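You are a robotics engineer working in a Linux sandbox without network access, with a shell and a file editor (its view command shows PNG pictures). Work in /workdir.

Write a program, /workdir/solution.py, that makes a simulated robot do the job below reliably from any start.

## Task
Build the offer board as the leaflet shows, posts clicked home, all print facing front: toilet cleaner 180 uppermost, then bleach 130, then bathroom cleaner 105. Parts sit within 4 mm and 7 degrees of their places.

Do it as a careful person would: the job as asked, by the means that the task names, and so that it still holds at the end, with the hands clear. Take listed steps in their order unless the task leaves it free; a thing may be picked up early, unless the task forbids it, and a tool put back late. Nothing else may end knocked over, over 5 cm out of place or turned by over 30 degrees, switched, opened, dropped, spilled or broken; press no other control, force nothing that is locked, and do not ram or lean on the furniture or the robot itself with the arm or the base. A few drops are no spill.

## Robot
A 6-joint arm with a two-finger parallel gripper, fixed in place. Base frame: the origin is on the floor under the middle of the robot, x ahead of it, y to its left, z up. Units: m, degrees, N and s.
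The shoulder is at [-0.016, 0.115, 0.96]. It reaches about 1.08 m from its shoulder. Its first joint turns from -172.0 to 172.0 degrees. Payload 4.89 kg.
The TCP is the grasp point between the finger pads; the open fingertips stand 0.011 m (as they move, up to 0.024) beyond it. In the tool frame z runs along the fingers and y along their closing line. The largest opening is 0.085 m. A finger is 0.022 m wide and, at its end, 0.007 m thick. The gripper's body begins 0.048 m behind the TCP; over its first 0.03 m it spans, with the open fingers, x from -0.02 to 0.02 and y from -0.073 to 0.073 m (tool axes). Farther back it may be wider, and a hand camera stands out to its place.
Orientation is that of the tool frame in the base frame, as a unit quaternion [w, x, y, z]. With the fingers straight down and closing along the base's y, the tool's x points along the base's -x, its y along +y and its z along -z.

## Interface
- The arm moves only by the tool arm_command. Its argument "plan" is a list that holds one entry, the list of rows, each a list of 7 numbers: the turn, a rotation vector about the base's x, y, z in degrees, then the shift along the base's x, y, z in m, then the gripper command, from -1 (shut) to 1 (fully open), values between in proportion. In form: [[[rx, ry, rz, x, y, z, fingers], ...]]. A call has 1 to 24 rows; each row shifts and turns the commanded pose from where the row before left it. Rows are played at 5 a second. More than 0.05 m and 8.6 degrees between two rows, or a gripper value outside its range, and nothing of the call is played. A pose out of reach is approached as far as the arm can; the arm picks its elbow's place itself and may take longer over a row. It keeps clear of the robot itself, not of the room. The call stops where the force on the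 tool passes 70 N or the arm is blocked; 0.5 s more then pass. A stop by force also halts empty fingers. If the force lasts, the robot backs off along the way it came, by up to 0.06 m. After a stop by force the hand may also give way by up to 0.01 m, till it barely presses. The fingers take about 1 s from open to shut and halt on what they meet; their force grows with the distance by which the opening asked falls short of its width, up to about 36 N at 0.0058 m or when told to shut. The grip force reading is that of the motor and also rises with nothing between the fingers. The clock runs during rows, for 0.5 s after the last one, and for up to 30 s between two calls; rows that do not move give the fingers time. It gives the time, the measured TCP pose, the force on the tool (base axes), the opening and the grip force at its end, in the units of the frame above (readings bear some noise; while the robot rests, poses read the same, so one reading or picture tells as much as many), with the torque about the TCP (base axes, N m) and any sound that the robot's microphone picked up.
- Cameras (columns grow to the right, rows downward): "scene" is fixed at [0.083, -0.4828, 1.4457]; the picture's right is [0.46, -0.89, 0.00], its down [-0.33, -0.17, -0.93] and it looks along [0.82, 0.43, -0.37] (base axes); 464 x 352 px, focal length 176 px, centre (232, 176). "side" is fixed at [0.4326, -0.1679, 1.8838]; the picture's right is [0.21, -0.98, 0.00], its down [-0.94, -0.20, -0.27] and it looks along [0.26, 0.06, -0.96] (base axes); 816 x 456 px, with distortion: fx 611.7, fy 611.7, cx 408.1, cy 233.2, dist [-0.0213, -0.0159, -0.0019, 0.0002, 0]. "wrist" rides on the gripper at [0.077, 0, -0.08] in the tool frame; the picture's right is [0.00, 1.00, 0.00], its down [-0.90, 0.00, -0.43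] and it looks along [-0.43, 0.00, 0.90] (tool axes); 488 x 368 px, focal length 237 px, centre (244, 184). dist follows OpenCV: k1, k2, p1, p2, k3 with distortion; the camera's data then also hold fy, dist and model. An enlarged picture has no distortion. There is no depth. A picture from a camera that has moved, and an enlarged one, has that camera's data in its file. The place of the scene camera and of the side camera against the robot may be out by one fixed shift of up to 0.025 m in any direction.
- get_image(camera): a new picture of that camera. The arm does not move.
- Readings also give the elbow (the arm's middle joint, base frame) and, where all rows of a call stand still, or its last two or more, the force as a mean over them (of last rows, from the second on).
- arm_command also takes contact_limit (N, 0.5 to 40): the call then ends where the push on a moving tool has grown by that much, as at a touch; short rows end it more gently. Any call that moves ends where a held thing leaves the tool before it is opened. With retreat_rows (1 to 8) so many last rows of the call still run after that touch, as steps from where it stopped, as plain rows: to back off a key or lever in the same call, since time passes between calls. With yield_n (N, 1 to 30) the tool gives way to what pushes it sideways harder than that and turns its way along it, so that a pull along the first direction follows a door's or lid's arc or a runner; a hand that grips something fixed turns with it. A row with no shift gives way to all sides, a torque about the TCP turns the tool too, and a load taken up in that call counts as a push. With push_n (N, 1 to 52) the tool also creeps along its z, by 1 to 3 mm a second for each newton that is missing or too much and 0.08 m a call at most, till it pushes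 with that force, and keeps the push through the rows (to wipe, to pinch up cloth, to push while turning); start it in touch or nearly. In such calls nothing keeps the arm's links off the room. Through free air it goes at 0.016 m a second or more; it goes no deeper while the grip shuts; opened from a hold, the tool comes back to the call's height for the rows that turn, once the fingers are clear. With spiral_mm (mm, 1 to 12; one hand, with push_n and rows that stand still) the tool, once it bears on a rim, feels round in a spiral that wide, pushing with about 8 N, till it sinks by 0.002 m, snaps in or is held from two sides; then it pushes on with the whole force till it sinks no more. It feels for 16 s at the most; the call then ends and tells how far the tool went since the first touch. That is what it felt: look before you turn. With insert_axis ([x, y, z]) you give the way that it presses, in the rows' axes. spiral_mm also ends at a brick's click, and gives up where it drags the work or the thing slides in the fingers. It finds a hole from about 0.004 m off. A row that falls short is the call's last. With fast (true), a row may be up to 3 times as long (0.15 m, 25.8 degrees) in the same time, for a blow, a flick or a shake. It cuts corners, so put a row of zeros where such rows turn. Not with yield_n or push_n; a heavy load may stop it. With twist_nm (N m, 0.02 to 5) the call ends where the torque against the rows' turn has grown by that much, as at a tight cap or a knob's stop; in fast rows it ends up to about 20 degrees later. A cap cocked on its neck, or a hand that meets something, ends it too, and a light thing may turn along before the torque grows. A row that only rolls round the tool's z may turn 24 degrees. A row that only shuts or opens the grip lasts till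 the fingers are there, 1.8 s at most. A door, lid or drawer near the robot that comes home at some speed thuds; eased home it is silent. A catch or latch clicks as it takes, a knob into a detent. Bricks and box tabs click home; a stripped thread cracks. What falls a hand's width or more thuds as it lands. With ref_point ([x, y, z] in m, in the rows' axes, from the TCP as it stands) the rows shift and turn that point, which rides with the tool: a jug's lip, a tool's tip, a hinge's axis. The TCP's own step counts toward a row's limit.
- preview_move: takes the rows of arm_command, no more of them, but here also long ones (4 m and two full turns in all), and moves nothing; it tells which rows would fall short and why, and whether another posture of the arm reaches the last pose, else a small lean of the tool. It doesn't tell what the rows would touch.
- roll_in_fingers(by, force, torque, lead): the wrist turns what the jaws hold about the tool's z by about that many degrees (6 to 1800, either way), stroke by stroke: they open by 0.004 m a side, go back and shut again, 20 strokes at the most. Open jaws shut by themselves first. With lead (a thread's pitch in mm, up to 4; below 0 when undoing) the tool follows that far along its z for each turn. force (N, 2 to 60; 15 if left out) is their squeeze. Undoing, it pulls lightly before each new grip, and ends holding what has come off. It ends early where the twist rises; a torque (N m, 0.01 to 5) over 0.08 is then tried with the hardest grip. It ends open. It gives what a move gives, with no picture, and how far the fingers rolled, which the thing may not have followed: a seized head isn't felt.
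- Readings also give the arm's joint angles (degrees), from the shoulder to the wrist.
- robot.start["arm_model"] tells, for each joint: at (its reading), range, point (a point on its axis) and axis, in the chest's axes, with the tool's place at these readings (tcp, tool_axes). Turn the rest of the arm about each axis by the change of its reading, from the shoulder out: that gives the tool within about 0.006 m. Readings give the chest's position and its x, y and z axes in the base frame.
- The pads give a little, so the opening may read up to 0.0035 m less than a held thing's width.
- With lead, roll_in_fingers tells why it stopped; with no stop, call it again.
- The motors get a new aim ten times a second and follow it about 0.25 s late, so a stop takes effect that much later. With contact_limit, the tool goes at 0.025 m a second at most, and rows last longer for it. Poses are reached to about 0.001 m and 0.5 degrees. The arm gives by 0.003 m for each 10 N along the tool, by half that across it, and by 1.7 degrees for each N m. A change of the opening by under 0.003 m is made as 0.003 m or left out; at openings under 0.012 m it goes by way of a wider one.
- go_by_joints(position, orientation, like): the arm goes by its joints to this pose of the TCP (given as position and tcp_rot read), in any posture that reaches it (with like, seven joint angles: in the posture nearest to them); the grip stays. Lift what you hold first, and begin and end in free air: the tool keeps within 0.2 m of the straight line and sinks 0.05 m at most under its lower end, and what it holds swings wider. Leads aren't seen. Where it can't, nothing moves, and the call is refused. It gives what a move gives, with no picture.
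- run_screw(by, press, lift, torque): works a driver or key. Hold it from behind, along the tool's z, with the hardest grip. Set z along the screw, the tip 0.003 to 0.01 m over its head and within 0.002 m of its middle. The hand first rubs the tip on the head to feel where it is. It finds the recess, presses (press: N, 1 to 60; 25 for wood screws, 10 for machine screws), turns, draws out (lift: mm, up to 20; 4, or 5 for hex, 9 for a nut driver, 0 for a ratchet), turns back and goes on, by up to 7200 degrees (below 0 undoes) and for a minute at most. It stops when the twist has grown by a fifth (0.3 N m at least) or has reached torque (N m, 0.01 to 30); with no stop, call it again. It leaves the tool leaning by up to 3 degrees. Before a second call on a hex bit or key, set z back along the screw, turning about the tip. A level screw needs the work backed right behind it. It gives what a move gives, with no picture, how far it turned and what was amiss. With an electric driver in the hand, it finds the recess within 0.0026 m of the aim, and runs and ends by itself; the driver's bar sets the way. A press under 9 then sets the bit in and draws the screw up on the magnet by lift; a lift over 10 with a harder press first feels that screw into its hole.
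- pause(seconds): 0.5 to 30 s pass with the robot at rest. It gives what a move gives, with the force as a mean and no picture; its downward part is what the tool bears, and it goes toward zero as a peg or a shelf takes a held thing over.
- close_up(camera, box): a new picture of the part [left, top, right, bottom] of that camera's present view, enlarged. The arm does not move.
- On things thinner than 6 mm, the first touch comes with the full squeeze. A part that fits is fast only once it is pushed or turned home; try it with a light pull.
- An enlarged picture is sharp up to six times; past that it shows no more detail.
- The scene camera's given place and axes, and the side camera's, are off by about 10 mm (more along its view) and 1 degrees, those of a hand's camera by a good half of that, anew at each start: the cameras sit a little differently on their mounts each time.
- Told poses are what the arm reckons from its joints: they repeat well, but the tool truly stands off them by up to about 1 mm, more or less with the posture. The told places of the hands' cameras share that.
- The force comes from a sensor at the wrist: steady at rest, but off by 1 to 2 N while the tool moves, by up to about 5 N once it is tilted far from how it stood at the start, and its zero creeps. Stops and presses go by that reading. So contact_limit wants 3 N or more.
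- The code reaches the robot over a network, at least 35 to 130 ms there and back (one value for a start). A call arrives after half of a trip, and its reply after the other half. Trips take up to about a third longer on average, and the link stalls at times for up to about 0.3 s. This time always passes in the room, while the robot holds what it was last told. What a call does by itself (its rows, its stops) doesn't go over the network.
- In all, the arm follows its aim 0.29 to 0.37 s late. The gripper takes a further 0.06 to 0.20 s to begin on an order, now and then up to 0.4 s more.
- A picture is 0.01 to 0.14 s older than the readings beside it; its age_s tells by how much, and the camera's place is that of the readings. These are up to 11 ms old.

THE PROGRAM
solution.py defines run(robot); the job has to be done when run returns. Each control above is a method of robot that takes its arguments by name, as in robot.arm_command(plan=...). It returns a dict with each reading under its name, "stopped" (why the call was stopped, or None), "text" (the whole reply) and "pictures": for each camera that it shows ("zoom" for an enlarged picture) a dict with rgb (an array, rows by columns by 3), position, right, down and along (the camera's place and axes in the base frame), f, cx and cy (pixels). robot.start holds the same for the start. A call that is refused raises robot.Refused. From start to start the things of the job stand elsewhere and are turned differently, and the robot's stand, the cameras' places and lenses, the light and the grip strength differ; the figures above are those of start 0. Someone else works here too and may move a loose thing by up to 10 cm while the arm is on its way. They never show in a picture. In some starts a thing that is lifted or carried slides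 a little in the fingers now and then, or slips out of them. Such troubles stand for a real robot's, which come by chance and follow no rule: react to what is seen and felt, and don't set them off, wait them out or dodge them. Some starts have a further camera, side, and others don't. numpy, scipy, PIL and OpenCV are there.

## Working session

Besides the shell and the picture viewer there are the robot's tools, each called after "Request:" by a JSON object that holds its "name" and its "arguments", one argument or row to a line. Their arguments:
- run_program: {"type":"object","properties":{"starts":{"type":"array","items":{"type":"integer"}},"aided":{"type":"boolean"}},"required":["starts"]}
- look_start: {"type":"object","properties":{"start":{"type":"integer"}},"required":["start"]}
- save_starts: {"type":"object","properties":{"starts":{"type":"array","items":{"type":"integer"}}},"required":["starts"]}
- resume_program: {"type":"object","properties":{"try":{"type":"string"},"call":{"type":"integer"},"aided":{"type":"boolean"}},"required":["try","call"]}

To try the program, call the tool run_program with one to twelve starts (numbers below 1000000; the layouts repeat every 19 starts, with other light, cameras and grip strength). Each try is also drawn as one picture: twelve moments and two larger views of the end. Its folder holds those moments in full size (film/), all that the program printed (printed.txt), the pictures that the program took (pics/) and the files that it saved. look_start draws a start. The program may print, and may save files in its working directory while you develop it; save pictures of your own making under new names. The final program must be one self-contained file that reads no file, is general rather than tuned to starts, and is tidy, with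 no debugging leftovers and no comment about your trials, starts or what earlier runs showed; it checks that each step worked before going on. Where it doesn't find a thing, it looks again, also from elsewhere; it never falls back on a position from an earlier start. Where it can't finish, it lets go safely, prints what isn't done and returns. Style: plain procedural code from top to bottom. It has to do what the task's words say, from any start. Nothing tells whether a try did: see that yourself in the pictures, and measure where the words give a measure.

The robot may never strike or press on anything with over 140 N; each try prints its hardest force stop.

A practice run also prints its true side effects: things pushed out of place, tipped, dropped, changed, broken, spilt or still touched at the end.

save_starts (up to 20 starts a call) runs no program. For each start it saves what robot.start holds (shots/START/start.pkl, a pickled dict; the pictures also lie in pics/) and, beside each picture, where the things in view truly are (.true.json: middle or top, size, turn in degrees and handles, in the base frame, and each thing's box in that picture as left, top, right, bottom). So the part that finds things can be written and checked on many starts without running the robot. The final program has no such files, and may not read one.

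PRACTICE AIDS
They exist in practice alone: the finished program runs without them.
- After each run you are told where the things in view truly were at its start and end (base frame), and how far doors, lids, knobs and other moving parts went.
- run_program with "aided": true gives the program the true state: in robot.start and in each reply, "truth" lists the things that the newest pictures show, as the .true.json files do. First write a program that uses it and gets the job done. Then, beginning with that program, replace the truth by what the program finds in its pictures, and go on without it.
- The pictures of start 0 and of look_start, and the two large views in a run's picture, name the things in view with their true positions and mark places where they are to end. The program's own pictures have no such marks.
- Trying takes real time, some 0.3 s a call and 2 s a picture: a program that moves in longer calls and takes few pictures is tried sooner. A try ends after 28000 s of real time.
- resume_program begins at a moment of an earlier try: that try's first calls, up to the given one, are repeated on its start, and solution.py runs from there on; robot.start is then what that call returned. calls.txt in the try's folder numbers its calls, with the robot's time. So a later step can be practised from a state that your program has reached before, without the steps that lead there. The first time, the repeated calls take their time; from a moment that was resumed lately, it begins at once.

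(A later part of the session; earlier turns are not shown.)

```bash
cd /workdir && cat src/35_route* src/40_fit* src/45_cal* 
```

```text
def lifted(tool, height):
    """The tool pose raised, and drawn back toward the robot if reach demands it."""
    inward = np.r_[SHOULDER[:2] - tool[:2, 3], 0]
    for back in np.arange(0, 0.2, 0.02):
        pose = shift(*(inward / np.linalg.norm(inward) * back + height * UP)) @ tool
        if joints_for(pose) is not None:
            return pose
    return tool


def in_lane(tool, lane):
    """The tool pose drawn forward to a lane that runs along the front of the board."""
    behind = apply(inverse(job.tray), tool[:3, 3])[0] - lane
    return shift(*-max(behind, 0) * job.tray[:3, 0]) @ tool


def room_along(stops, hand, things, step):
    """The least gap to the things on straight ways between these tool poses."""
    return clearance([pose for a, b in zip(stops, stops[1:]) for pose in line(a, b, step)], hand, things)


def room_needed(end, hand, things):
    """The gap to keep next to an end of a way: little less than there is at that end."""
    return np.clip(clearance([end], hand, things) - 0.001, 0.002, 0.012)


def arch(start, goal, hand, things):
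    """Tool poses on the lowest way clear of the things: up, across and down. None if there is none."""
    tight = [room_needed(end, hand, things) for end in (start, goal)]
    for (roomy, least), level in product(((0.029, 0.018), (0.012, 0.01)), np.arange(0.0, 0.42, 0.02)):
        top = min(start[2, 3], goal[2, 3]) + level
        first, last = [lifted(end, max(top - end[2, 3], 0)) for end in (start, goal)]
        if (clearance([first, last], hand, things) < least
                or room_along([start, first], hand, things, 0.005) < tight[0]
                or room_along([last, goal], hand, things, 0.005) < tight[1]):
            continue
        for lane in (1.0, -0.11, -0.15) if job.held else (1.0,):
            stops = [first, in_lane(first, lane), in_lane(last, lane), last]
            legs = [[b] if np.allclose(a, b) else swing(a, b) for a, b in zip(stops, stops[1:])]
            if None in legs:
                continue
            across = sum(legs, [])
            midway = [pose for pose in across if min(distance(pose, first), distance(pose, last)) > 0.06]
            if clearance(midway, hand, things) >= roomy and room_along(across, hand, things, 0.015) >= least - 0.002:
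                return line(start, first, 0.025) + across + line(last, goal, 0.025)
    return None


def edged_out(stops, hand, things):
    """The stops with one more: the best of some random short steps toward more room and height."""
    end, normal = stops[-1], job.random.normal
    steps = [shift(*normal(0, 0.02, 3)) @ end @ turn(*normal(0, 4, 3)) for _ in range(50)]
    steps.sort(key=lambda step: -clearance([step], hand, things) - 0.3 * step[2, 3])
    tight = room_needed(end, hand, things)
    return stops + [next((step for step in steps if room_along([end, step], hand, things, 0.004) >= tight), end)]


def route(start, goal, hand, things):
    """Tool poses from start to goal, edging out of tight spots at either end. None if there is no way."""
    out, into = [start], [goal]
    for _ in range(12 if joints_for(goal) is not None else 0):
        path = arch(out[-1], into[-1], hand, things)
        if path is not None:
            first, last = ([pose for a, b in zip(stops, stops[1:]) for pose in line(a, b)] for stops in (out, into[::-1]))
            return first + path + last
        out, into = edged_out(out, hand, things), edged_out(into, hand, things)
    return None


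def carried_boxes():
    """The hand and what it holds, the latter also as low as it may slide."""
    hand = joined(hand_boxes(job.opening), hand_boxes(job.asked_opening)[:9])
    if job.held is None:
        return hand
    sunk = shift(*job.tool[2, :3] * -0.012) @ job.in_hand
    return joined(hand, placed(job.in_hand, job.held.shape.boxes), placed(sunk, job.held.shape.boxes))


def travel(goal):
    """Takes the hand through free air to the goal, feeling its way where it passes near things."""
    hand, things = carried_boxes(), obstacles()
    path = route(job.aim, goal, hand, things)
    if path is None:
        raise Setback("there is no free way for the arm")
    near = [clearance([pose], hand, things) < 0.016 for pose in [job.aim] + path]
    steps = [(near[k] or near[k + 1], pose) for k, pose in enumerate(path)]
    for guarded, group in groupby(steps, key=lambda step: step[0]):
        if not play([pose for _, pose in group], rest=1, **({"contact_limit": 10} if guarded else {})):
            raise Setback("the arm was stopped on its way")
    if distance(job.aim, job.tool) > 0.0025 or angle(job.aim, job.tool) > 1:
        job.aim = job.tool
        feel_to(goal, 10)


def feel_to(goal, limit):
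    """A straight move that must meet nothing before its end."""
    if not play(line(job.aim, goal, 0.005), rest=1, contact_limit=limit) and distance(job.tool, goal) > 0.003:
        raise Setback("the hand met something")


def drawn_back(tool, by):
    """The tool pose clear of a part that was let go: straight up if the fingers point down."""
    steep = tool[2, 2] < -0.8 and abs(tool[2, 1]) < 0.3
    return shift(z=by) @ tool if steep else tool @ shift(z=-by)


def get_clear(least):
    """Lifts what is held, or draws the empty hand back, at least so far and on into free air."""
    hand, things = carried_boxes(), obstacles()
    ends = [shift(z=by) @ job.aim if job.held else drawn_back(job.aim, by) for by in np.arange(least, 0.27, 0.01)]
    feel_to(next((end for end in ends if clearance([end], hand, things) > 0.005), ends[0]), 25)


def viewpoint(target, yaw, slope, span, offset=12):
    """The tool pose whose camera sees the target from this far, along this heading and slope."""
    eye = apply(shift(*target) @ turn(z=yaw) @ turn(y=-slope), span * UP)
    axes = turn(z=yaw) @ turn(y=offset - slope) @ DOWNWARD
    return shift(*(eye - apply(axes, job.mount[:3, 3]))) @ axes


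# ---------------------------------------------------------------- pictures and fitting shapes to them

def camera_pose(picture):
    pose = shift(*picture["position"])
    pose[:3, :3] = Rotation.from_matrix(np.c_[picture["right"], picture["down"], picture["along"]]).as_matrix()
    return pose


def as_view(picture):
    """A wrist picture with the tool pose and the finger opening at which it was taken."""
    rgb = np.asarray(picture["rgb"])
    tool = camera_pose(picture) @ inverse(job.told_mount)
    tool[:3, 3] = job.tool[:3, 3]
    return SimpleNamespace(rgb=rgb, image=np.sqrt(rgb.astype(np.float32) * 255), f=picture["f"], tool=tool,
                           centre=np.array([picture["cx"] - 0.5, picture["cy"] - 0.5]), opening=job.opening)


def project(view, points, mount=None):
    """Pixels and depths of points."""
    local = apply(inverse(view.tool @ (job.mount if mount is None else mount)), points)
    return view.centre + view.f * local[..., :2] / np.maximum(local[..., 2:], 0.01), local[..., 2]


def eye_of(view):
    return (view.tool @ job.mount)[:3, 3]


def on_level(view, pixels, z):
    """Where the rays of these pixels meet a level plane."""
    flat = (np.asarray(pixels) - view.centre) / view.f
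    rays = np.concatenate([flat, np.ones_like(flat[..., :1])], -1) @ (view.tool @ job.mount)[:3, :3].T
    return eye_of(view) + rays * (z - eye_of(view)[2]) / np.minimum(rays[..., 2:], -0.01)


def in_picture(view, pixels, border=0):
    return np.all((pixels >= border) & (pixels <= np.array(view.rgb.shape[1::-1]) - 1 - border), -1)


def snap(points=None, margin=0.01):
    """A wrist picture, enlarged to the part of it that holds the points."""
    height, width = job.lens.rgb.shape[:2]
    size = np.array([width, height], float)
    low, span = np.zeros(2), size
    if points is not None:
        job.lens.tool = job.tool
        pixels, depths = project(job.lens, np.reshape(points, (-1, 3)))
        pad = job.lens.f * margin / np.maximum(depths, 0.05)[:, None]
        first, last = np.clip((pixels - pad).min(0), 0, size), np.clip((pixels + pad).max(0), 0, size)
        span = size * np.clip(((last - first) / size).max(), 1 / 6, 1)
        low = np.clip((first + last - span) / 2, 0, size - span)
    reply = job.robot.close_up(camera="wrist", box=[*low.tolist(), *(low + span).tolist()])
    return as_view(reply["pictures"]["zoom"])


def edge_points(model, pose, view, blockers):
    """Points (in the part's axes) on the edges that show, their picture normals and their weights."""
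    depth = max(project(view, apply(pose, model.middle))[1], 0.08)
    ways = model.edges[:, 1] - model.edges[:, 0]
    counts = np.clip(np.linalg.norm(ways, axis=1) * view.f / depth / 7, 3, 150).astype(int)
    edge = np.repeat(np.arange(len(counts)), counts)
    shares = np.concatenate([(np.arange(n) + 1) / (n + 1) for n in counts])
    points = model.edges[edge, 0] + shares[:, None] * ways[edge]
    world = apply(pose, points)
    pixels, depths = project(view, world)
    along = project(view, apply(pose, points + 1e-3 * ways[edge]))[0] - pixels
    length = np.linalg.norm(along, axis=1)
    keep = np.nonzero(in_picture(view, pixels, 5) & (depths > 0.03) & (length > 0.005))[0]
    solids = joined(placed(pose, model.boxes), blockers, placed(view.tool, hand_boxes(view.opening)[:-2]))
    keep = keep[~hidden(eye_of(view), world[keep], solids)]
    keep = keep[::1 + len(keep) // 450]
    normals = along[keep, ::-1] * (-1, 1) / length[keep, None]
    per_edge = np.bincount(edge[keep], minlength=len(counts))[edge[keep]]
    return points[keep], normals, per_edge ** -0.5


def colour_steps(view, pixels, normals, reach):
    """The offsets (px) and strengths (0 to 1) of the clearest colour steps along each normal."""
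    offsets = np.arange(-reach - 3, reach + 4, dtype=np.float32)
    tangents = normals[:, ::-1] * (1, -1)
    profile = 0
    for side in (-2, -1, 0, 1, 2):
        grid = ((pixels + side * tangents)[:, None] + offsets[:, None] * normals[:, None]).astype(np.float32)
        profile = profile + cv2.remap(view.image, grid, None, cv2.INTER_LINEAR, borderMode=cv2.BORDER_REPLICATE) / 5
    slope = np.linalg.norm(gaussian_filter1d(profile, 0.9, axis=1, order=1), axis=2)
    noise = max(np.percentile(slope, 25), 0.25)
    before, here, after = slope[:, 2:-4], slope[:, 3:-3], slope[:, 4:-2]
    peaks = np.where((here > before) & (here >= after), np.maximum(here - 2.5 * noise, 0), 0)
    places = offsets[3:-3] + 0.5 * (before - after) / np.minimum(before - 2 * here + after, -1e-6)
    best = np.argsort(-peaks, axis=1)[:, :7]
    peaks = np.take_along_axis(peaks, best, 1)
    return np.take_along_axis(places, best, 1), peaks / (peaks + 2.5 * noise + 0.5)


def fit_shape(model, pose, views, doubt, blockers=joined(), pivot=None):
    """Moves a shape till its edges lie on the colour steps of the views.

    doubt holds the expected errors of the pose: three shifts (mm) and three turns (degrees) about
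    the pivot frame, by default level at the part's middle. The result has the pose, the share of
    the shown edges that found a step (support) and the matches for each view.
    """
    pivot = shift(*apply(pose, model.middle)) if pivot is None else pivot
    sigma = np.r_[np.array(doubt[:3]) / 1000, np.radians(doubt[3:])]
    held_at = inverse(pivot) @ pose
    random, state = np.random.default_rng(0), np.zeros(6)
    result = SimpleNamespace(pose=pose, support=0.0, weight=0.0, evidence=0.0, matches=[])
    for breadth, tries in ((1.0, 400), (0.3, 60), (0.05, 1)):
        pose = nudged(pivot, state * sigma) @ held_at
        rows, sampled = [], []
        for view in views:
            points, normals, weights = edge_points(model, pose, view, blockers)
            if len(points) < 3:
                continue
            pixels, depths = project(view, apply(pose, points))
            moved = [apply(nudged(pivot, (state + 0.01 * e) * sigma) @ held_at, points) for e in np.eye(6)]
            slopes = ((project(view, np.array(moved))[0] - pixels) * normals).sum(2).T / 0.01
            spread = np.linalg.norm(slopes, axis=1) * breadth
            reach = int(np.clip(2.5 * np.percentile(spread, 90) + 4, 6, 60))
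            blur = np.maximum(0.8, (0.00015 if len(views) > 1 else 0.00005) * view.f / depths)
            rows.append((slopes, weights, blur, spread, *colour_steps(view, pixels, normals, reach)))
            sampled.append((view, points, pixels, normals))
        if not rows:
            return result
        slopes, weights, blur, spread, places, strengths = map(np.concatenate, zip(*rows))
        steps = random.normal(size=(tries, 6)) * breadth * np.linspace(0, 1.3, tries)[:, None]
        for k, loose in enumerate((0.3, 0.2, 0.12, 0.07, 0.04, 0.02, 0.01, 0, 0, 0)):
            width = blur + loose * spread
            misses = places - (steps @ slopes.T)[:, :, None]
            fits = strengths * np.exp(-0.5 * (misses / width[:, None]) ** 2)
            nearest = fits.argmax(2)[:, :, None]
            fits, misses = np.take_along_axis(fits, nearest, 2)[..., 0], np.take_along_axis(misses, nearest, 2)[..., 0]
            scores = fits @ weights - 0.5 * ((state + steps) ** 2).sum(1)
            order = np.argsort(-scores)[:max(1, len(steps) * 2 // 3) if k > 1 else None]
            steps, fits, misses = steps[order], fits[order], misses[order]
            pull = (fits * weights / width ** 2)[:, :, None] * slopes
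            normal = pull.transpose(0, 2, 1) @ slopes + np.eye(6)
            steps = steps + np.linalg.solve(normal, ((pull * misses[:, :, None]).sum(1) - state - steps)[..., None])[..., 0]
        state = state + steps[0]
    result.pose = nudged(pivot, state * sigma) @ held_at
    result.support, result.weight = float(fits[0] @ weights / weights.sum()), float(weights.sum())
    result.evidence = (result.support - 0.3) * result.weight
    found = misses[0] + slopes @ steps[0]
    for view, points, pixels, normals in sampled:
        count = len(points)
        good = fits[0, :count] > 0.3
        result.matches.append((view, points[good], (pixels + found[:count, None] * normals)[good], normals[good]))
        found, fits = found[count:], fits[:, count:]
    return result


def best_fit(model, seeds, views, doubt, blockers=joined()):
    """The best of the fits from several first guesses, fitted once more."""
    best = max((fit_shape(model, seed, views, doubt, blockers) for seed in seeds), key=lambda fit: fit.evidence)
    return fit_shape(model, best.pose, views, np.minimum(doubt, 2), blockers)


def calibrate(base, views):
    """Finds the base's pose and the camera's true seat on the hand from views on all sides."""
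    told, start, state = job.told_mount, levelled(base), np.zeros(12)
    sigma = np.array([0.05] * 3 + [0.0001, 0.0001, 0.1] + [0.006] * 3 + [0.012] * 3)
    for doubt in ((8, 8, 8, 1, 1, 2), (2, 2, 2, 0.3, 0.3, 0.5), (0.7, 0.7, 0.7, 0.2, 0.2, 0.2)):
        fits = [fit_shape(SHAPES["base"], base, [view], doubt) for view in views]
        matches = [match for fit in fits for match in fit.matches]

        def misses(state):
            pose, mount = nudged(start, state[:6]), nudged(told, state[6:])
            return np.concatenate([state / sigma] + [
                ((project(view, apply(pose, points), mount)[0] - pixels) * normals).sum(1)
                for view, points, pixels, normals in matches])

        state = least_squares(misses, state, loss="soft_l1", x_scale=sigma).x
        base, job.mount = nudged(start, state[:6]), nudged(told, state[6:])
    return base, float(np.median([fit.support for fit in fits]))
```

```bash
cd /workdir && cat src/50_find*
```

```text
# ---------------------------------------------------------------- colours and print

WOOD = np.array([0.17, -0.27])
# The least edge support and colour contrast that prove a part whose colour is not a strong one.
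PROOF = {"dark": (0.42, 0.3), "white": (0.35, 0.3), "grey": (0.48, -0.3)}


def colour_logs(view):
    """Pictures of the log ratios of red and of blue to green, and of the log brightness."""
    logs = np.log(cv2.GaussianBlur(view.rgb.astype(np.float32), (0, 0), 0.8) + 4)
    return logs[..., 0] - logs[..., 1], logs[..., 2] - logs[..., 1], logs.mean(2)


def likeness(view, colour):
    """How well each pixel suits a colour, from 0 to 1, judged against the wood of the tray."""
    red, blue, light = colour_logs(view)
    red, blue = red - job.cast[0], blue - job.cast[1]
    wood = np.hypot(red - WOOD[0], blue - WOOD[1]) < 0.12
    light -= np.median(light[wood]) if wood.mean() > 0.05 else np.median(light)
    plain = (np.hypot(red, blue) < 0.27) & (blue > -0.2)
    unlike_table = np.clip(2 - 10 * (blue - red), 0, 1) + np.clip(-3 - 3 * light, 0, 1)
    scarlet = (red > 0.55) & (blue > -0.8 * red)
    suits = {"red": scarlet, "orange": (red > 0.3) & (blue < -0.36) & ~scarlet,
             "yellow": (blue < -0.45) & (np.abs(red + 0.07) < 0.23), "teal": (red < -0.3) & (np.abs(blue - 0.04) < 0.18),
             "blue": (blue > 0.25) & (red < 0), "dark": plain * np.clip(np.minimum(0.2 - 1.3 * light, unlike_table), 0, 1),
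             "white": plain * (red > -0.06) * np.clip(1.2 + 1.5 * light, 0, 1) + scarlet,
             "grey": np.maximum(plain * (red > -0.06) * np.clip(1.5 + 2 * light, 0, 1), 0.4 * wood)}[colour]
    lettered = colour not in ("dark", "grey")
    return cv2.morphologyEx(suits.astype(np.float32), cv2.MORPH_CLOSE, np.ones((5, 5) if lettered else (3, 3)))


def sample(picture, pixels, outside=0.0):
    if not pixels.size:
        return np.zeros(pixels.shape[:-1])
    grid = np.reshape(pixels, (-1, pixels.shape[-2], 2)).astype(np.float32)
    return cv2.remap(picture, grid, None, cv2.INTER_LINEAR, borderValue=outside).reshape(pixels.shape[:-1])


def in_sight(part, view, points, border=0):
    """Which points of a part are in the picture, with no other thing and no finger before them."""
    screens = joined(solids(part), placed(view.tool, hand_boxes(view.opening)[:-2]))
    return in_picture(view, project(view, points)[0], border) & ~hidden(eye_of(view), points, screens)


def print_field(part, pose, views):
    """The redness of the part's front, 2 px a mm, from the view that shows it best; None if none does."""
    half, low, high = PRINT_FIELDS[part.kind]
    y, z = np.meshgrid(np.arange(half, -half, -0.0005), np.arange(high, low, -0.0005))
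    points = apply(pose, np.stack([np.full_like(y, -0.0024), y, z], -1))
    probes, best, field = points[::8, ::8].reshape(-1, 3), 0.0, None
    for view in views:
        way = eye_of(view) - probes.mean(0)
        facing = -way @ pose[:3, 0] / np.linalg.norm(way)
        detail = facing * view.f / np.linalg.norm(way)
        if facing > 0.25 and detail > best and in_sight(part, view, probes).mean() > 0.8:
            best, field = detail, sample(colour_logs(view)[0], project(view, points)[0])
    return field


def digit_match(field, digit):
    """How well the front of a tile shows this digit, the right way up."""
    pattern = cv2.GaussianBlur(cv2.resize(DIGITS[digit], None, fx=4, fy=4), (0, 0), 1.5)
    return float(cv2.matchTemplate(field, pattern, cv2.TM_CCOEFF_NORMED).max())


def lettering(field):
    """Above 0 if a field bears print, below 0 if it is blank, 0 if it does not show."""
    if field is None:
        return 0.0
    smooth = cv2.GaussianBlur(field, (0, 0), 1)
    return float(np.clip(10 * (smooth - cv2.GaussianBlur(smooth, (0, 0), 4)).std() - 0.26, -0.3, 0.3))


def print_score(part, pose, views):
    """How well the print that shows, or a blank back, bears out this pose: above 0 if it does."""
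    front, back = print_field(part, pose, views), print_field(part, pose @ turn(z=180), views)
    legible = digit_match(front, part.digit) - 0.5 if part.digit and front is not None else 0.0
    return lettering(front) - lettering(back) + legible


# ---------------------------------------------------------------- finding a part in pictures

def silhouette(view, boxes):
    mask = np.zeros(view.rgb.shape[:2], np.uint8)
    for pixels in project(view, corners(boxes))[0]:
        cv2.fillConvexPoly(mask, cv2.convexHull(np.round(np.clip(pixels, -9000, 9000)).astype(np.int32)), 1)
    return cv2.dilate(mask, np.ones((3, 3))) > 0


def unexplained(part, view):
    """The likeness to the part's colour; middling where the hand or another part may hide it."""
    alike = [placed(other.pose, other.shape.boxes) for other in known_parts(part)
             if other.colour == part.colour or {other.colour, part.colour} == {"white", "red"}]
    ink = np.maximum(likeness(view, part.colour), 0.3 * silhouette(view, part_boxes(part, *ancestors(part))))
    ink[silhouette(view, joined(placed(view.tool, hand_boxes(view.opening)[:9]), *alike))] = 0.3
    return ink.astype(np.float32)


def edge_maps(view, scale):
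    """Eight small pictures of how near a sharp edge runs, one for each direction."""
    image = cv2.resize(view.image, None, fx=scale, fy=scale, interpolation=cv2.INTER_AREA)
    sharp = cv2.GaussianBlur(image, (0, 0), 0.7) - cv2.GaussianBlur(image, (0, 0), 2.5)
    down, right = np.gradient(sharp, axis=(0, 1))
    steps = np.array([np.linalg.norm(np.cos(a) * down - np.sin(a) * right, axis=2) for a in np.arange(8) * np.pi / 8])
    strength = np.maximum(steps.max(0) - 2 * np.median(steps), 0)
    maps = strength / (strength + 2.5) * (steps / (steps.max(0) + 1e-6)) ** 8
    return np.array([cv2.GaussianBlur(cv2.dilate(m.astype(np.float32), np.ones((2, 2))), (0, 0), 1) for m in maps])


def inner_points(model, count=40):
    random = np.random.default_rng(0)
    boxes = model.boxes[np.arange(count) % len(model.boxes)]
    spread = np.sin(random.uniform(-1.3, 1.3, (count, 3))) * boxes[:, :, 4]
    return boxes[:, :, 3] + np.einsum("nij,nj->ni", boxes[:, :, :3], spread)


def judge_for(part, views, inks, spot):
    """A quick function that rates many poses of the part near a spot by colour and edges."""
    model, random = part.shape, np.random.default_rng(0)
    ways = model.edges[:, 1] - model.edges[:, 0]
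    lengths = np.linalg.norm(ways, axis=1)
    edge = random.choice(len(ways), 90, p=lengths ** 0.7 / (lengths ** 0.7).sum())
    points = model.edges[edge, 0] + random.uniform(0.1, 0.9, (90, 1)) * ways[edge]
    points = np.c_[np.r_[points, points + 0.01 * ways[edge], inner_points(model)], np.ones(220)].T.astype(np.float32)
    sides = Rotation.random(200, random_state=0).apply(UP)
    shows = ~np.array([hidden(model.middle + 0.4 * side, points[:3, :90].T, model.boxes) for side in sides])
    scales = [min(1.0, np.linalg.norm(eye_of(view) - spot) / view.f / (0.0007 + model.size / 200)) for view in views]
    maps = [edge_maps(view, scale) for view, scale in zip(views, scales)]

    def judge(poses):
        total = 0.0
        for view, ink, scale, edges in zip(views, inks, scales, maps):
            local = (inverse(view.tool @ job.mount) @ poses)[:, :3].astype(np.float32) @ points
            u, v = (view.f * local[:, k] / np.maximum(local[:, 2], 0.01) + view.centre[k] for k in (0, 1))
            heading = np.arctan2(v[:, 90:180] - v[:, :90], u[:, 90:180] - u[:, :90])
            column, row = ((w[:, :90] + 0.5) * scale for w in (u, v))
            seen = (column > 0) & (column < edges.shape[2]) & (row > 0) & (row < edges.shape[1])
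            toward = np.einsum("nij,ni->nj", poses[:, :3, :3], eye_of(view) - poses[:, :3] @ np.r_[model.middle, 1])
            found = edges[np.round(heading * 8 / np.pi).astype(int) % 8, (row * seen).astype(int),
                          (column * seen).astype(int)]
            total += ((found - 0.2) * seen * shows[(toward @ sides.T).argmax(1)]).mean(1) * 2
            total += sample(ink, np.stack([u[:, 180:], v[:, 180:]], -1), 0.3).mean(1) - 0.3
        return total / len(views)

    return judge


def on_leaflet(part, points):
    """Where the paper of the leaflet could pass for a white part."""
    x, y, _ = np.moveaxis(apply(inverse(job.tray), points), -1, 0)
    return (x > 0.125) & (y < 0) & (part.colour == "white")


def likely_spots(part, views, inks, near, reach):
    """Points over the table, within reach of near, where the part's colour shows in the views."""
    x, y = np.meshgrid(np.arange(-0.28, 0.17, 0.003), np.arange(-0.6, 0.6, 0.003), indexing="ij")
    floor = apply(job.tray, np.stack([x, y, 0 * x], -1))
    floor[..., 2] = level_at(floor)
    shares, width = [], 2.5 + part.shape.size * 10
    for height in (0.004 if part.kind in ("tile", "star") else 0.012, part.shape.middle[2]):
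        pixels = [project(view, floor + height * UP)[0] for view in views]
        shown = sum(in_picture(view, p) for view, p in zip(views, pixels))
        share = sum(sample(ink * (ink > 0.35), p) for ink, p in zip(inks, pixels)) / np.maximum(shown, 1.5)
        shares.append(cv2.GaussianBlur(share, (0, 0), width) - 0.7 * cv2.GaussianBlur(share, (0, 0), 3 * width))
    share, spots = np.maximum(*shares), []
    share[(np.linalg.norm(floor[..., :2] - near[:2], axis=2) > reach) | on_leaflet(part, floor)] = 0
    while share.max() > 0.08 and len(spots) < 5:
        spots.append(floor[np.unravel_index(share.argmax(), share.shape)] + 0.01 * UP)
        share[np.linalg.norm(floor[..., :2] - spots[-1][:2], axis=2) < min(0.6 * part.shape.size, 0.06)] = 0
    return spots


def with_middles(model, rotations, middles):
    poses = np.tile(np.eye(4), (len(middles), 1, 1))
    poses[:, :3, :3], poses[:, :3, 3] = rotations, middles - rotations @ model.middle
    return poses


def laid_down(model, poses):
    """The poses raised or lowered till the shape touches the floor."""
    points = np.r_[corners(model.boxes).reshape(-1, 3), inner_points(model, 20)] @ poses[:, :3, :3].transpose(0, 2, 1)
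    points += poses[:, None, :3, 3]
    poses = poses.copy()
    poses[:, 2, 3] += (level_at(points) - points[..., 2]).max(1)
    return poses


def resting(part, pose):
    """The pose set exactly flat on the floor, if it is nearly so."""
    axes = np.r_[pose[:3, :3].T, -pose[:3, :3].T]
    tilt = np.cross(axes[axes[:, 2].argmax()], UP)
    level = with_middles(part.shape, (turn(*np.degrees(tilt)) @ pose)[None, :3, :3], middle_of(part, pose)[None])
    flat = laid_down(part.shape, level)[0]
    return flat if np.abs(points_of(part, flat) - points_of(part, pose))[:, 2].max() < 0.002 else pose


def scattered(model, rest, spot, flat, random, count=1200):
    """Random poses of a shape that lies on one side near a spot, flat or tilted."""
    tilts = random.normal(size=(count, 3)) * (0 if flat else (min(14, 0.7 / model.size), 14, 0))
    yaws = Rotation.from_rotvec(random.uniform(0, 2 * np.pi, (count, 1)) * UP)
    rotations = (yaws * Rotation.from_rotvec(tilts, degrees=True)).as_matrix() @ rest[:3, :3]
    off_middle = np.einsum("nij,nj->ni", rotations, random.normal(size=(count, 3)) * model.boxes[0, :, 4] * 0.3)
    return laid_down(model, with_middles(model, rotations, spot + off_middle + random.normal(size=(count, 3)) * 0.004))


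def climb(model, poses, judge, flat, random):
    """Improves the best of the poses by random steps; flat ones only slide and spin on the floor."""
    stride = 0.003 + model.size / 50
    swivel = np.minimum(stride / np.maximum(model.boxes[0, [1, 2, 0], 4], model.boxes[0, [2, 0, 1], 4]), 0.25)
    poses = poses[np.argsort(-judge(poses))[:14]]
    for breadth in np.geomspace(1, 0.15, 7 if flat else 11):
        steps = random.normal(size=(len(poses) * 24, 6)) * (random.random((len(poses) * 24, 6)) < 0.6) * breadth
        steps[::24] = 0
        parents = np.repeat(poses, 24, 0)
        turns = steps[:, 5:] * swivel.min() * parents[:, 2, :3] if flat else steps[:, 3:] * swivel
        tried = with_middles(model, parents[:, :3, :3] @ Rotation.from_rotvec(turns).as_matrix(),
                             parents[:, :3] @ np.r_[model.middle, 1] + stride * steps[:, :3])
        tried = laid_down(model, tried) if flat else tried
        ratings = judge(tried).reshape(len(poses), 24)
        order = np.argsort(-ratings.max(1))[:max(4, len(poses) * 5 // 6)]
        poses = tried[order * 24 + ratings.argmax(1)[order]]
    return list(zip(ratings.max(1)[order], poses))


def colour_contrast(part, pose, views, inks):
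    """How much better the part's colour suits the pixels inside its outline than those round it."""
    points, inside, around = apply(pose, inner_points(part.shape, 120)), [], []
    for view, ink in zip(views, inks):
        pixels, shown = project(view, points)[0], in_sight(part, view, points)
        if shown.sum() > 10:
            covered = silhouette(view, placed(pose, part.shape.boxes))
            width = 1 + 2 * int(np.clip(0.005 * view.f / distance(view.tool @ job.mount, pose), 3, 12))
            rim = (cv2.dilate(covered.astype(np.uint8), np.ones((width, width))) > 0) & ~covered
            inside += list(sample(ink, pixels[shown]))
            around += [ink[rim].mean() if rim.any() else 0.0] * shown.sum()
    return float(np.mean(inside) - np.mean(around)) if inside else 0.0


def rated_fit(part, pose, views, inks, doubt, pivot=None):
    """A fit of the part, with a score for its edges and its colour, and whether both bear it out."""
    fit = fit_shape(part.shape, pose, views, doubt, solids(part), pivot)
    fit.contrast = colour_contrast(part, fit.pose, views, inks)
    fit.score = fit.weight * (fit.support - 0.2) * (1.0 if part.colour == "grey" else max(fit.contrast, 0.01))
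    fit.score *= 1.2 if resting(part, fit.pose) is not fit.pose else 1.0
    support, contrast = PROOF.get(part.colour, (0.27, 0.45))
    guides = [post for post in job.parts if post.kind == "post" and post.home and part.kind != "post"]
    apart = gap(placed(fit.pose, part.shape.boxes), part_boxes(part, *ancestors(part), *guides)) > -0.006
    apart |= part.colour not in PROOF and fit.support > 0.45
    middle = middle_of(part, fit.pose)
    refuted = on_leaflet(part, middle) or any(np.linalg.norm(middle - point) < 0.015 for point in job.refuted)
    fit.good = fit.support > support and fit.contrast > contrast and apart and not refuted
    return fit


def guesses(part, views, inks, near, reach):
    """A few different poses that the part may have within reach of a point, flat ones and tilted ones."""
    model, random, rated = part.shape, job.random, {True: [], False: []}
    for spot in likely_spots(part, views, inks, near, reach):
        shown = [k for k, view in enumerate(views) if in_picture(view, project(view, spot)[0], 4)]
        if len(shown) > 1:
            judge = judge_for(part, [views[k] for k in shown], [inks[k] for k in shown], spot)
            for rest, flat in product(RESTS[part.kind], rated):
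                rated[flat] += climb(model, scattered(model, rest, spot, flat, random), judge, flat, random)
    poses = []
    for flat, limit in ((True, 4), (False, 8)):
        for _, pose in sorted(rated[flat], key=lambda found: -found[0]):
            apart = [np.linalg.norm(points_of(part, pose)[:, None] - points_of(part, other), axis=2) for other in poses]
            if len(poses) < limit and all(lengths.min(1).max() > 0.004 for lengths in apart):
                poses.append(pose)
    return poses


def free_holders(part):
    """The seats in the tray's holders for this kind of part that no other part takes up."""
    seats = [job.tray @ seat for seat in HOLDERS[part.kind]]
    return [seat for seat in seats if gap(placed(seat, part.shape.boxes), part_boxes(part)) > 0.001]


def bevel_score(tile, pose, views):
    """Above 0 if the bevelled corners of a tile show at the foot of this pose, below 0 if at its top."""
    score = 0.0
    for view in views:
        fitted = fit_shape(tile.shape, pose, [view], (0.4, 0.4, 0.2, 0.3, 0.3, 0.5), solids(tile)).pose
        face = 0.002 * np.sign(apply(inverse(fitted), eye_of(view))[0])
        for side in (1, -1):
            points = apply(fitted, [(face, side * (0.013 - cut), z)
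                                    for cut in (0.00045, 0.00105) for z in (cut, 0.04 - cut)])
            if in_sight(tile, view, points).all():
                colours = np.transpose([sample(layer, project(view, points)[0]) for layer in cv2.split(view.image)])
                at_foot, at_top = np.linalg.norm(colours[:2] - colours[2:], axis=1)
                score += at_foot - at_top
    return score


def right_way_round(part, pose, views, inks):
    """Of the poses with the same outline, the one that the print or the finer edges bear out."""
    centre = shift(*part.shape.boxes[0, :, 3])
    flips = [centre @ flip @ inverse(centre) for flip in LOOKALIKES[part.kind]]
    poses = [pose] + [pose @ flip for flip in flips]
    if part.kind in PRINT_FIELDS:
        pose = max(poses, key=lambda pose: print_score(part, pose, views) + 0.01 * pose[2, 2])
        upside_down = part.digit and print_field(part, pose, views) is None and bevel_score(part, pose, views) < 0
        return pose @ flips[0] if upside_down else pose
    fits = [rated_fit(part, pose, views, inks, (1, 1, 1, 1, 1, 1)) for pose in poses]
    return max(fits, key=lambda fit: fit.score * (1 + 0.1 * fit.pose[2, 2])).pose


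def shows_other_digit(part, pose, views):
    field = print_field(part, pose, views) if part.digit else None
    return field is not None and max(digit_match(field, d) for d in DIGITS) > max(digit_match(field, part.digit), 0.55)


def find(part, views, near, reach, expected, trust):
    """The part's pose within reach of a point, or None. An expected pose with trusty support will do."""
    if not views:
        return None
    inks, fits = [unexplained(part, view) for view in views], []
    for pose in expected:
        if not shows_other_digit(part, pose, views):
            fits.append(rated_fit(part, pose, views, inks, (2, 2, 1, 1, 2, 2)))
            if fits[-1].good and fits[-1].support > trust:
                break
    else:
        fits += [rated_fit(part, pose, views, inks, (2, 2, 2, 4, 4, 4)) for pose in guesses(part, views, inks, near, reach)]
    trace("find", part.name, [f"{f.support:.2f}/{f.contrast:.2f}/{f.score:.0f}" for f in fits])
    for fit in sorted((fit for fit in fits if fit.good), key=lambda fit: -fit.score):
        pose = right_way_round(part, fit.pose, views, inks)
        if not shows_other_digit(part, pose, views):
            return resting(part, pose)
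    return None
```

```bash
cd /workdir && cat src/55_survey* src/60_grip*
```

```text
# ---------------------------------------------------------------- surveying the table

# Views of the tray: the x and y of the point looked at, the heading, the slope and the distance.
SWEEP = [(-0.06, 0.29, 0, 10, 0.46), (-0.08, 0.29, 0, 36, 0.42), (-0.08, 0, 0, 36, 0.42), (-0.06, 0, 0, 10, 0.46),
         (-0.06, -0.29, 0, 10, 0.46), (-0.08, -0.27, 0, 36, 0.42)]
CROSS_SWEEP = [(-0.04, -0.4, -70, 25, 0.42), (0, -0.15, -80, 20, 0.45), (0.04, 0.1, -80, 20, 0.45),
               (0.04, -0.1, 80, 20, 0.45), (0, 0.15, 80, 20, 0.45), (-0.04, 0.4, 70, 25, 0.42),
               (-0.1, 0.42, 0, 20, 0.4), (-0.12, 0, 0, 20, 0.4), (-0.1, -0.42, 0, 20, 0.4)]
AROUND_BASE = [(0, 85, 15, 0.37), (0.111, 85, 12, 0.22), (-0.111, 0, 20, 0.22), (-0.111, -85, 12, 0.22),
               (0.111, -85, 12, 0.22), (0, -85, 15, 0.37)]
TRAY_SHAPE = shape(joined(TRAY, SHAPES["base"].boxes), box_edges(TRAY[:2]), SHAPES["base"].edges)


def fit_tray(view):
    """The best fit of the tray to the largest patch of wood in a view, or None."""
    red, blue, _ = colour_logs(view)
    warm = (red - blue > np.median(red - blue) + 0.3).astype(np.uint8)
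    warm = cv2.morphologyEx(cv2.morphologyEx(warm, cv2.MORPH_CLOSE, np.ones((5, 5))), cv2.MORPH_OPEN, np.ones((9, 9)))
    count, labels, stats, _ = cv2.connectedComponentsWithStats(warm)
    if count < 2:
        return None
    wood = labels == 1 + stats[1:, cv2.CC_STAT_AREA].argmax()
    job.cast = np.array([np.median(red[wood]), np.median(blue[wood])]) - WOOD
    seeds = []
    for level in np.arange(0.62, 0.92, 0.03):
        patch = on_level(view, np.argwhere(wood)[:, ::-1], level)[:, :2]
        (x, y), _, heading = cv2.minAreaRect(patch.astype(np.float32))
        seeds.append(shift(x, y, level) @ turn(z=(heading + 45) % 90 - 45) @ shift(0.04, 0, -TRAY_TOP))
    first = best_fit(TRAY_SHAPE, seeds, [view], (20, 25, 20, 0.5, 0.5, 3))
    return best_fit(TRAY_SHAPE, [first.pose @ shift(y=y) for y in np.arange(-7, 8) * 0.03], [view], (10, 20, 10, 0.5, 0.5, 1))


def levelled(pose):
    return shift(*pose[:3, 3]) @ turn(z=np.degrees(np.arctan2(-pose[0, 1], pose[1, 1])))


def find_tray():
    """Looks for the tray from high above: ahead first, then to the sides and farther out."""
    for pan, out in ((0, 0.42), (30, 0.42), (-30, 0.42), (0, 0.55)):
        travel(turn(z=pan) @ shift(out, 0, 1.25) @ turn(y=-15) @ DOWNWARD)
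        fit = fit_tray(snap())
        if fit and fit.support > 0.42:
            trace("tray", fit.pose, fit.support)
            job.tray = levelled(fit.pose)
            return
    raise Setback("the tray is not in sight")


def go_to_view(target, yaw, slope, span):
    """Takes the camera to a view of the target, a steeper or farther one if need be. False if there is none."""
    job.asked_opening = FULL_OPENING
    hand, things = carried_boxes(), obstacles()
    for far, tilt, offset in product((span, span + 0.1), (slope, 0.6 * slope), (min(slope, 20), 8, -6)):
        tool = viewpoint(target, yaw, tilt, far, offset)
        if clearance([tool], hand, things) > 0.025 and route(job.aim, tool, hand, things):
            travel(tool)
            return True
    return False


def sweep(stations, of_base=None):
    """Wide views of the tray and its surroundings. Enlarged ones of the base are added to of_base."""
    wide = []
    for x, y, yaw, slope, span in stations:
        if go_to_view(apply(job.tray, (x, y, 0)), yaw, slope, span):
            wide.append(snap(corners(placed(job.tray, box(-0.27, 0.16, y - 0.2, y + 0.2, -0.03, 0.02)))))
            if y < 0 and slope > 30:
                wide.append(snap(corners(placed(job.tray, TRAY[1:2])), 0.04))
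            if of_base is not None:
                of_base.append(snap(points_of(job.base, job.tray), 0.02))
    return wide


def measure_base(views):
    """Looks at the base from all round, which also tells how the camera sits on the hand."""
    job.base.pose = best_fit(job.base.shape, [job.tray], views, (6, 6, 6, 0.5, 0.5, 1)).pose
    for y, yaw, slope, span in AROUND_BASE:
        target = apply(job.base.pose, (0, y, 0))
        if go_to_view(target, yaw, slope, span):
            views.append(snap(target, 0.06) if y else snap(points_of(job.base, job.base.pose), 0.015))
    job.base.pose, support = calibrate(job.base.pose, views)
    trace("base", job.base.pose, inverse(job.told_mount) @ job.mount, support, len(views))
    if support < 0.45:
        raise Setback("the base does not show clearly")
    job.base.home = True


def survey():
    """Finds the tray, the base and the parts. Till then, the room that they may take up is avoided."""
    job.tray, job.unexplored = shift(0.8, 0, 0.77), box(-0.5, 0.5, -0.7, 0.7, -0.1, 0.2)
    find_tray()
    job.unexplored = joined(box(-0.26, 0.15, -0.55, 0.55, 0, 0.06), box(0.03, 0.09, -0.35, -0.2, 0, 0.21))
    of_base = []
    wide = sweep(SWEEP, of_base)
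    job.tray = levelled(best_fit(TRAY_SHAPE, [job.tray], wide, (10, 10, 10, 0.5, 0.5, 1)).pose)
    measure_base(of_base)
    job.tray = levelled(fit_shape(TRAY_SHAPE, shift(z=job.base.pose[2, 3] - job.tray[2, 3]) @ job.tray, wide,
                                  (5, 5, 0.3, 0.1, 0.1, 0.5)).pose)
    look_over(wide, job.tray[:3, 3], 1.0)
    for part in job.parts:
        if part.parent and part.pose is None:
            with suppress(Missing):
                locate(part)
    job.unexplored = joined()


# ---------------------------------------------------------------- keeping track of the parts

def expected_poses(part):
    """Where the part was, the holders that may have it, and its seat if it has been brought there."""
    poses = ([] if part.pose is None else [part.pose]) + free_holders(part)
    if part is job.wanted:
        poses += [goal_of(part) @ turn(y=lean) for lean in ((0, -7, 6) if part.kind in ("tile", "star") else (0,))]
    return poses


def in_plain_sight(part, view):
    return in_sight(part, view, apply(part.pose, inner_points(part.shape)), 10).mean() > 0.6


def look_over(views, near, reach):
    """Checks on the loose parts that the views show and looks for the missing ones."""
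    kinds = ["post", "star", "tile", "panel", "header", "cap"]
    for part in sorted((p for p in job.parts if not p.home), key=lambda p: (p is not job.wanted, kinds.index(p.kind))):
        if part.pose is not None and sum(in_plain_sight(part, view) for view in views) < 2:
            continue
        pose = find(part, views, near, reach, expected_poses(part), 0.38)
        if pose is not None:
            in_holder = any(distance(pose, seat) < 0.003 and angle(pose, seat) < 8 for seat in free_holders(part))
            part.pose, part.sure = pose, in_holder and (not part.digit or print_field(part, pose, views) is not None)
        elif part.pose is not None:
            lose(part, part.pose)
        trace("seen", part)


def examine(spot, radius, heading=0.0):
    """Views of a spot from three sides that the board does not block, the first along the heading."""
    views, board = [], part_boxes(job.base, *[part for part in job.parts if not part.home])
    span = max(0.22, 1.9 * radius)
    for yaw, slope in ((0, 33), (70, 30), (-70, 30), (35, 33), (-35, 33), (110, 25), (-110, 25), (0, 5)):
        yaw = (heading + yaw + 180) % 360 - 180
        eye = (viewpoint(spot, yaw, slope, span) @ job.mount)[:3, 3]
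        if len(views) < 3 and not hidden(eye, spot[None], board)[0] and go_to_view(spot, yaw, slope, span):
            views.append(snap(corners(placed(shift(*spot), box(-radius, radius, -radius, radius, 0, 0))), 0.01))
    return views


def inspect(part):
    """Measures a part from close by, with its print in view if it stands. It is lost if it does not show."""
    views = []
    for _ in range(2):
        middle, front = middle_of(part, part.pose), part.pose[:3, 0]
        faces_aside = part.kind in PRINT_FIELDS and abs(front[2]) < 0.7
        views += examine(middle, part.shape.size / 2 + 0.01, np.degrees(np.arctan2(front[1], front[0])) * faces_aside)
        expected = [pose for pose in expected_poses(part) if distance(pose, part.pose) < 0.015]
        pose = find(part, views, middle, 0.02 + part.shape.size / 4, expected, 1.0)
        keep("inspect", part, views)
        if pose is None:
            lose(part, part.pose)
            trace("inspected", part)
            return
        part.pose, part.sure = pose, True
        trace("inspected", part)
        if not part.digit or abs(pose[2, 0]) > 0.7 or print_field(part, pose, views) is not None:
            return


def search(part, views, near, reach):
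    """Looks for a part in the views, and checks from close by what may be it."""
    keep("search", part, views)
    look_over(views, near, reach)
    for _ in range(3):
        if part.pose is not None and not part.sure:
            inspect(part)
            if not part.sure:
                job.refuted.append(part.last_seen)
                part.pose = find(part, views, near, reach, [], 1.0)


def locate(part):
    """Finds a part: where it was last seen, in its seat, round that spot, else all over the table."""
    job.refuted = []
    if part.pose is not None:
        inspect(part)
    if not part.sure and part.last_seen is not None:
        x, y, _ = apply(inverse(job.tray), part.last_seen)
        if part is job.wanted and np.linalg.norm((part.last_seen - goal_of(part)[:3, 3])[:2]) < 0.05:
            part.pose = goal_of(part)
            inspect(part)
        if not part.sure:
            over_the_base = abs(x) < 0.09 and abs(y) < 0.15
            near = apply(job.tray, (-0.09 if over_the_base else x, y, TRAY_TOP + 0.01))
            search(part, examine(near, 0.17), near, 0.2)
    for stations in (SWEEP, CROSS_SWEEP):
        if not part.sure:
            search(part, sweep(stations), job.tray[:3, 3], 1.0)
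    job.refuted = []
    if not part.sure:
        raise Missing("it is nowhere to be seen")
    if all(other.pose is not None for other in job.parts if other.kind == "post"):
        job.unexplored = joined()


# ---------------------------------------------------------------- choosing a grip and a place

X, Y, Z = np.eye(3)
STANDOFF, HOVER, LIFT = 0.06, 0.03, 0.035

# Where the pads can pinch each kind of part: the point, the closing line, the width and a cost.
GRIP_SITES = {
    "post": [((0, 0, z), axis, width, cost + extra) for z, cost in ((0.19, 0), (0.15, 0.1), (0.11, 0.2), (0.07, 1))
             for axis, width, extra in ((Y, 0.024, 0), (X, 0.016, 0.2))],
    "panel": [((0, side * y, 0.032), X, 0.004, cost) for side in (1, -1)
              for y, cost in ((0.018, 0), (0.03, 0.3), (0.046, 1), (0.065, 2))]
    + [((-0.0265, y, 0.005), Z, 0.01, 2 + 10 * y) for y in (0.025, 0.05, 0.0)],
    "tile": [((0, 0, z), X, 0.004, cost) for z, cost in ((0.03, 0), (0.034, 0.3), (0.015, 2))]
    + [((0, 0, z), Y, 0.026, cost) for z, cost in ((0.03, 2), (0.022, 2.1), (0.01, 2.5))] + [((0, 0, 0.02), Z, 0.04, 3)],
    "header": [((0, y, 0.027), X, 0.004, 0) for y in (0.034, -0.034)]
    + [((0, 0, z), Y, 0.032, 1) for z in (0.0495, 0.055)] + [((0, y, 0.02), Z, 0.04, 3) for y in (0.034, -0.034)],
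    "cap": [((0, 0, z) + along * np.cross(Z, axis), axis, width, cost + extra + 60 * abs(along))
            for axis, width, cost in ((Y, 0.032, 0), (X, 0.024, 0.1)) for z, extra in ((0.011, 0), (0.017, 0.8))
            for along in (0, 0.008, -0.008)] + [((0, 0, 0.008), Z, 0.016, 2)],
    "star": [((0, 0, 0.054), X, 0.004, 0)] + [((0, 0, 0.044), apply(turn(x=a), Y), 0.058, 1) for a in (15, -15)]
    + [((0, 0, 0.044), apply(turn(x=a), Y), 0.058, 2) for a in (45, -45)],
}
LEANS = sorted({*range(-30, 31, 5), *range(-180, 180, 15)})
# The ways in which a part may be laid down between two grips.
LAYS = {"post": [turn(y=90), turn(x=90)], "panel": [turn(), turn(y=90)], "header": [turn(y=83), turn(y=-83)],
        "tile": [turn(y=90), turn(y=-90), turn(x=90), turn(x=-90)],
        "cap": [turn(), turn(y=90), turn(x=90), turn(x=180)], "star": [turn(y=90), turn(y=-90)]}


@cache
def all_grips(kind):
    """The ways to hold a kind of part, cheapest first. Each has the tool's pose in the part's axes."""
    grips = []
    for (point, axis, width, cost), side, lean in product(GRIP_SITES[kind], (1, -1), LEANS):
        straight = X if axis[2] > 0.99 else np.cross(axis, X) if abs(axis[0]) < 0.5 else -Z
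        frame = shift(*point)
        frame[:3, :3] = np.c_[np.cross(side * axis, straight), side * axis, straight]
        tool = frame @ turn(y=lean) @ shift(z=0.007 - fingertip(width))
        if gap(placed(tool, hand_boxes(width + 0.005)), SHAPES[kind].boxes) > 0.0015:
            foot = apply(inverse(tool @ job.mount), np.zeros(3))
            unseen = not -0.7 < foot[1] / max(foot[2], 0.01) < 0.3
            grips.append(SimpleNamespace(tool=tool, point=np.array(point), width=width,
                                         cost=cost + min(abs(lean), 90) / 60 + 0.5 * unseen))
    return sorted(grips, key=lambda grip: grip.cost)


def floor_rise(tool, opening):
    """How far a tool pose has to rise for the pads to clear the floor."""
    pads = corners(placed(tool, hand_boxes(opening)[:2]))
    return max((level_at(pads) + 0.0006 - pads[..., 2]).max(), 0)


def off_the_floor(part, grip):
    """The grip raised till its shut pads clear the floor; None if they would then miss the part."""
    tool, point = part.pose @ grip.tool, apply(part.pose, grip.point)
    rise = floor_rise(tool, grip.width)
    lowest = corners(placed(tool, hand_boxes(grip.width)[:2]))[..., 2].min(1)
    if rise > 0 and lowest.max() + rise > point[2] - 0.0008:
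        return None
    overhang = np.linalg.norm((middle_of(part, part.pose) - point)[:2])
    return SimpleNamespace(tool=inverse(part.pose) @ shift(z=rise) @ tool, width=grip.width,
                           cost=grip.cost + 50 * rise + 10 * overhang)


def crowding(tools, opening, things):
    """A cost for how near the robot comes to things at these tool poses; infinite if it can't go."""
    hand = hand_boxes(opening)
    fingers = joined(*[placed(tool, hand[:6]) for tool in tools])
    closest = gap(fingers, things)
    if closest < 0.0003:
        return np.inf
    body = clearance(tools, hand[6:], things)
    if body < 0.003:
        return np.inf
    beside = gap(placed(shift(z=0.005), fingers), things)
    return 100 * max(0.012 - body, 0) + 200 * max(0.004 - beside, 0) + 300 * max(0.002 - closest, 0)


def picking_cost(part, grip, things):
    """The cost of taking the part with the grip, and the best opening for it."""
    tool = part.pose @ grip.tool
    if tool[2, 2] > 0.05 or joints_for(shift(z=LIFT + 0.015) @ tool) is None:
        return np.inf, 0.0
    way = [tool @ shift(z=-back) for back in (0.0, 0.02, 0.04, STANDOFF)]
    options = []
    for play_room, cost in ((0.012, 0), (0.008, 0.1), (0.005, 0.4), (0.003, 1)):
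        opening = min(grip.width + 2 * play_room, FULL_OPENING)
        if gap(placed(grip.tool, hand_boxes(opening)), part.shape.boxes) > 0.002:
            options.append((cost + crowding(way, opening, things), opening))
            if options[-1][0] < 0.2:
                break
    return min(options, default=(np.inf, 0.0))


def new_place(parent, seat, entry, cost, final=False):
    """A seat in the parent's axes, or else in the base frame."""
    return SimpleNamespace(parent=parent, seat=seat, entry=entry, cost=cost, final=final)


def pose_of(place):
    return place.parent.pose @ place.seat if place.parent else place.seat


def seats_of(part):
    """Posts and caps have no front, so they go in either way round."""
    return [part.seat, part.seat @ turn(z=180)] if part.kind in ("post", "cap") else [part.seat]


def final_places(part):
    return [new_place(part.parent, seat, part.entry, 0, True) for seat in seats_of(part)]


def open_places(part):
    """Free places on the tray, if possible in front of the base: the best for each way of lying there."""
    things, places = placed(inverse(job.tray), joined(placed(job.tray, TRAY[1:]), part_boxes(part))), []
    spots = np.array([(x, y, 0) for x in (-0.16, -0.13, -0.1, -0.08, 0.08) for y in np.arange(-0.12, 0.38, 0.025)])
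    for lay, yaw in product(LAYS[part.kind], range(0, 360, 45)):
        options = []
        for spot, pose in zip(spots, with_middles(part.shape, (turn(z=yaw) @ lay)[:3, :3], spots)):
            points = points_of(part, pose)
            pose[2, 3] += TRAY_TOP - points[:, 2].min()
            if -0.195 < points[:, 0].min() and points[:, 0].max() < 0.13 and points[:, 1].max() < 0.4:
                room = gap(placed(pose, part.shape.boxes), things, 0.06)
                cost = 2 + 3 * (lay[2, 2] < 0.5) + 30 * (0.06 - room) + abs(spot[1]) + 4 * (spot[0] > 0)
                options += [new_place(None, job.tray @ pose, 0.0, cost)] * (room > 0.008)
        places += sorted(options, key=lambda place: place.cost)[:2]
    return places


def standing_places(part):
    """Places where the part ends up standing: the holders, and its own seat turned round."""
    places = []
    for seat, yaw in product(free_holders(part), (0, 180)):
        half_x, half_y, depth = HOLDER_SLOTS[part.kind]
        slot = shape(box(-half_x, half_x, -half_y, half_y, -0.002, 0), level_outline(half_x, half_y, depth))
        holder = SimpleNamespace(shape=slot, pose=seat)
        places.append(new_place(holder, turn(z=yaw), depth, yaw / 360 + distance(seat, job.tool)))
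    if part.kind in ("header", "star") and part is job.wanted:
        places.append(new_place(part.parent, part.seat @ turn(z=180), part.entry, 1.5))
    return [place for place in places if part is job.held or distance(pose_of(place), part.pose) > 0.01]


def release_opening(grip):
    return grip.width + (0.003 if grip.width < 0.005 else 0.005)


def fall_at(place, grip):
    """How far a part has to fall when it is let go on the floor, because the pads stand out under it."""
    return 0.0 if place.parent else floor_rise(pose_of(place) @ grip.tool, release_opening(grip))


def placing_cost(place, grip, things):
    """The cost of lowering a part to the place with this grip, and of leaving it there."""
    tool, rise = pose_of(place) @ grip.tool, place.entry + HOVER
    fall = fall_at(place, grip) if tool[2, 2] < 0.05 else np.inf
    if fall > 0.01:
        return np.inf
    tool = shift(z=fall) @ tool
    way = [shift(z=z) @ tool for z in np.linspace(0, rise, 2 + int(rise / 0.04))] + [drawn_back(tool, STANDOFF)]
    camera_at_the_back = 0.3 * max(tool[0, 0], 0)
    return place.cost + 200 * fall + camera_at_the_back + crowding(way, release_opening(grip), things)


def best_move(part, places, things, whim=0.0, helps=lambda place: True):
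    """The cheapest way to take the part to one of the places that help, or None. Whim varies the choice."""
    best, places = None, sorted(places, key=lambda place: place.cost)
    for grip in all_grips(part.kind) if places else []:
        if best and grip.cost + places[0].cost >= best.cost:
            break
        grip = off_the_floor(part, grip) if (part.pose @ grip.tool)[2, 2] < 0.05 else None
        if grip is None:
            continue
        picking, opening = picking_cost(part, grip, things)
        picking += grip.cost + whim * job.random.random()
        for place in places:
            bound = best.cost if best else np.inf
            cost = picking + placing_cost(place, grip, things) if picking + place.cost < bound else np.inf
            if cost < bound and helps(place):
                best = SimpleNamespace(grip=grip, opening=opening, place=place, cost=cost)
    return best


def next_move(part, whim):
    """The move to the part's seat if there is one, else one that leads there by a new grip, else None."""
    things, final, standing = obstacles(part), final_places(part), standing_places(part)
    verdicts = {id(place): True for place in standing}

    def helps(place):
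        if id(place) not in verdicts:
            there = SimpleNamespace(kind=part.kind, shape=part.shape, pose=pose_of(place))
            verdicts[id(place)] = any(best_move(there, onward, things) for onward in (final, standing))
        return verdicts[id(place)]

    return best_move(part, final, things, whim) or best_move(part, standing + open_places(part), things, whim, helps)
```

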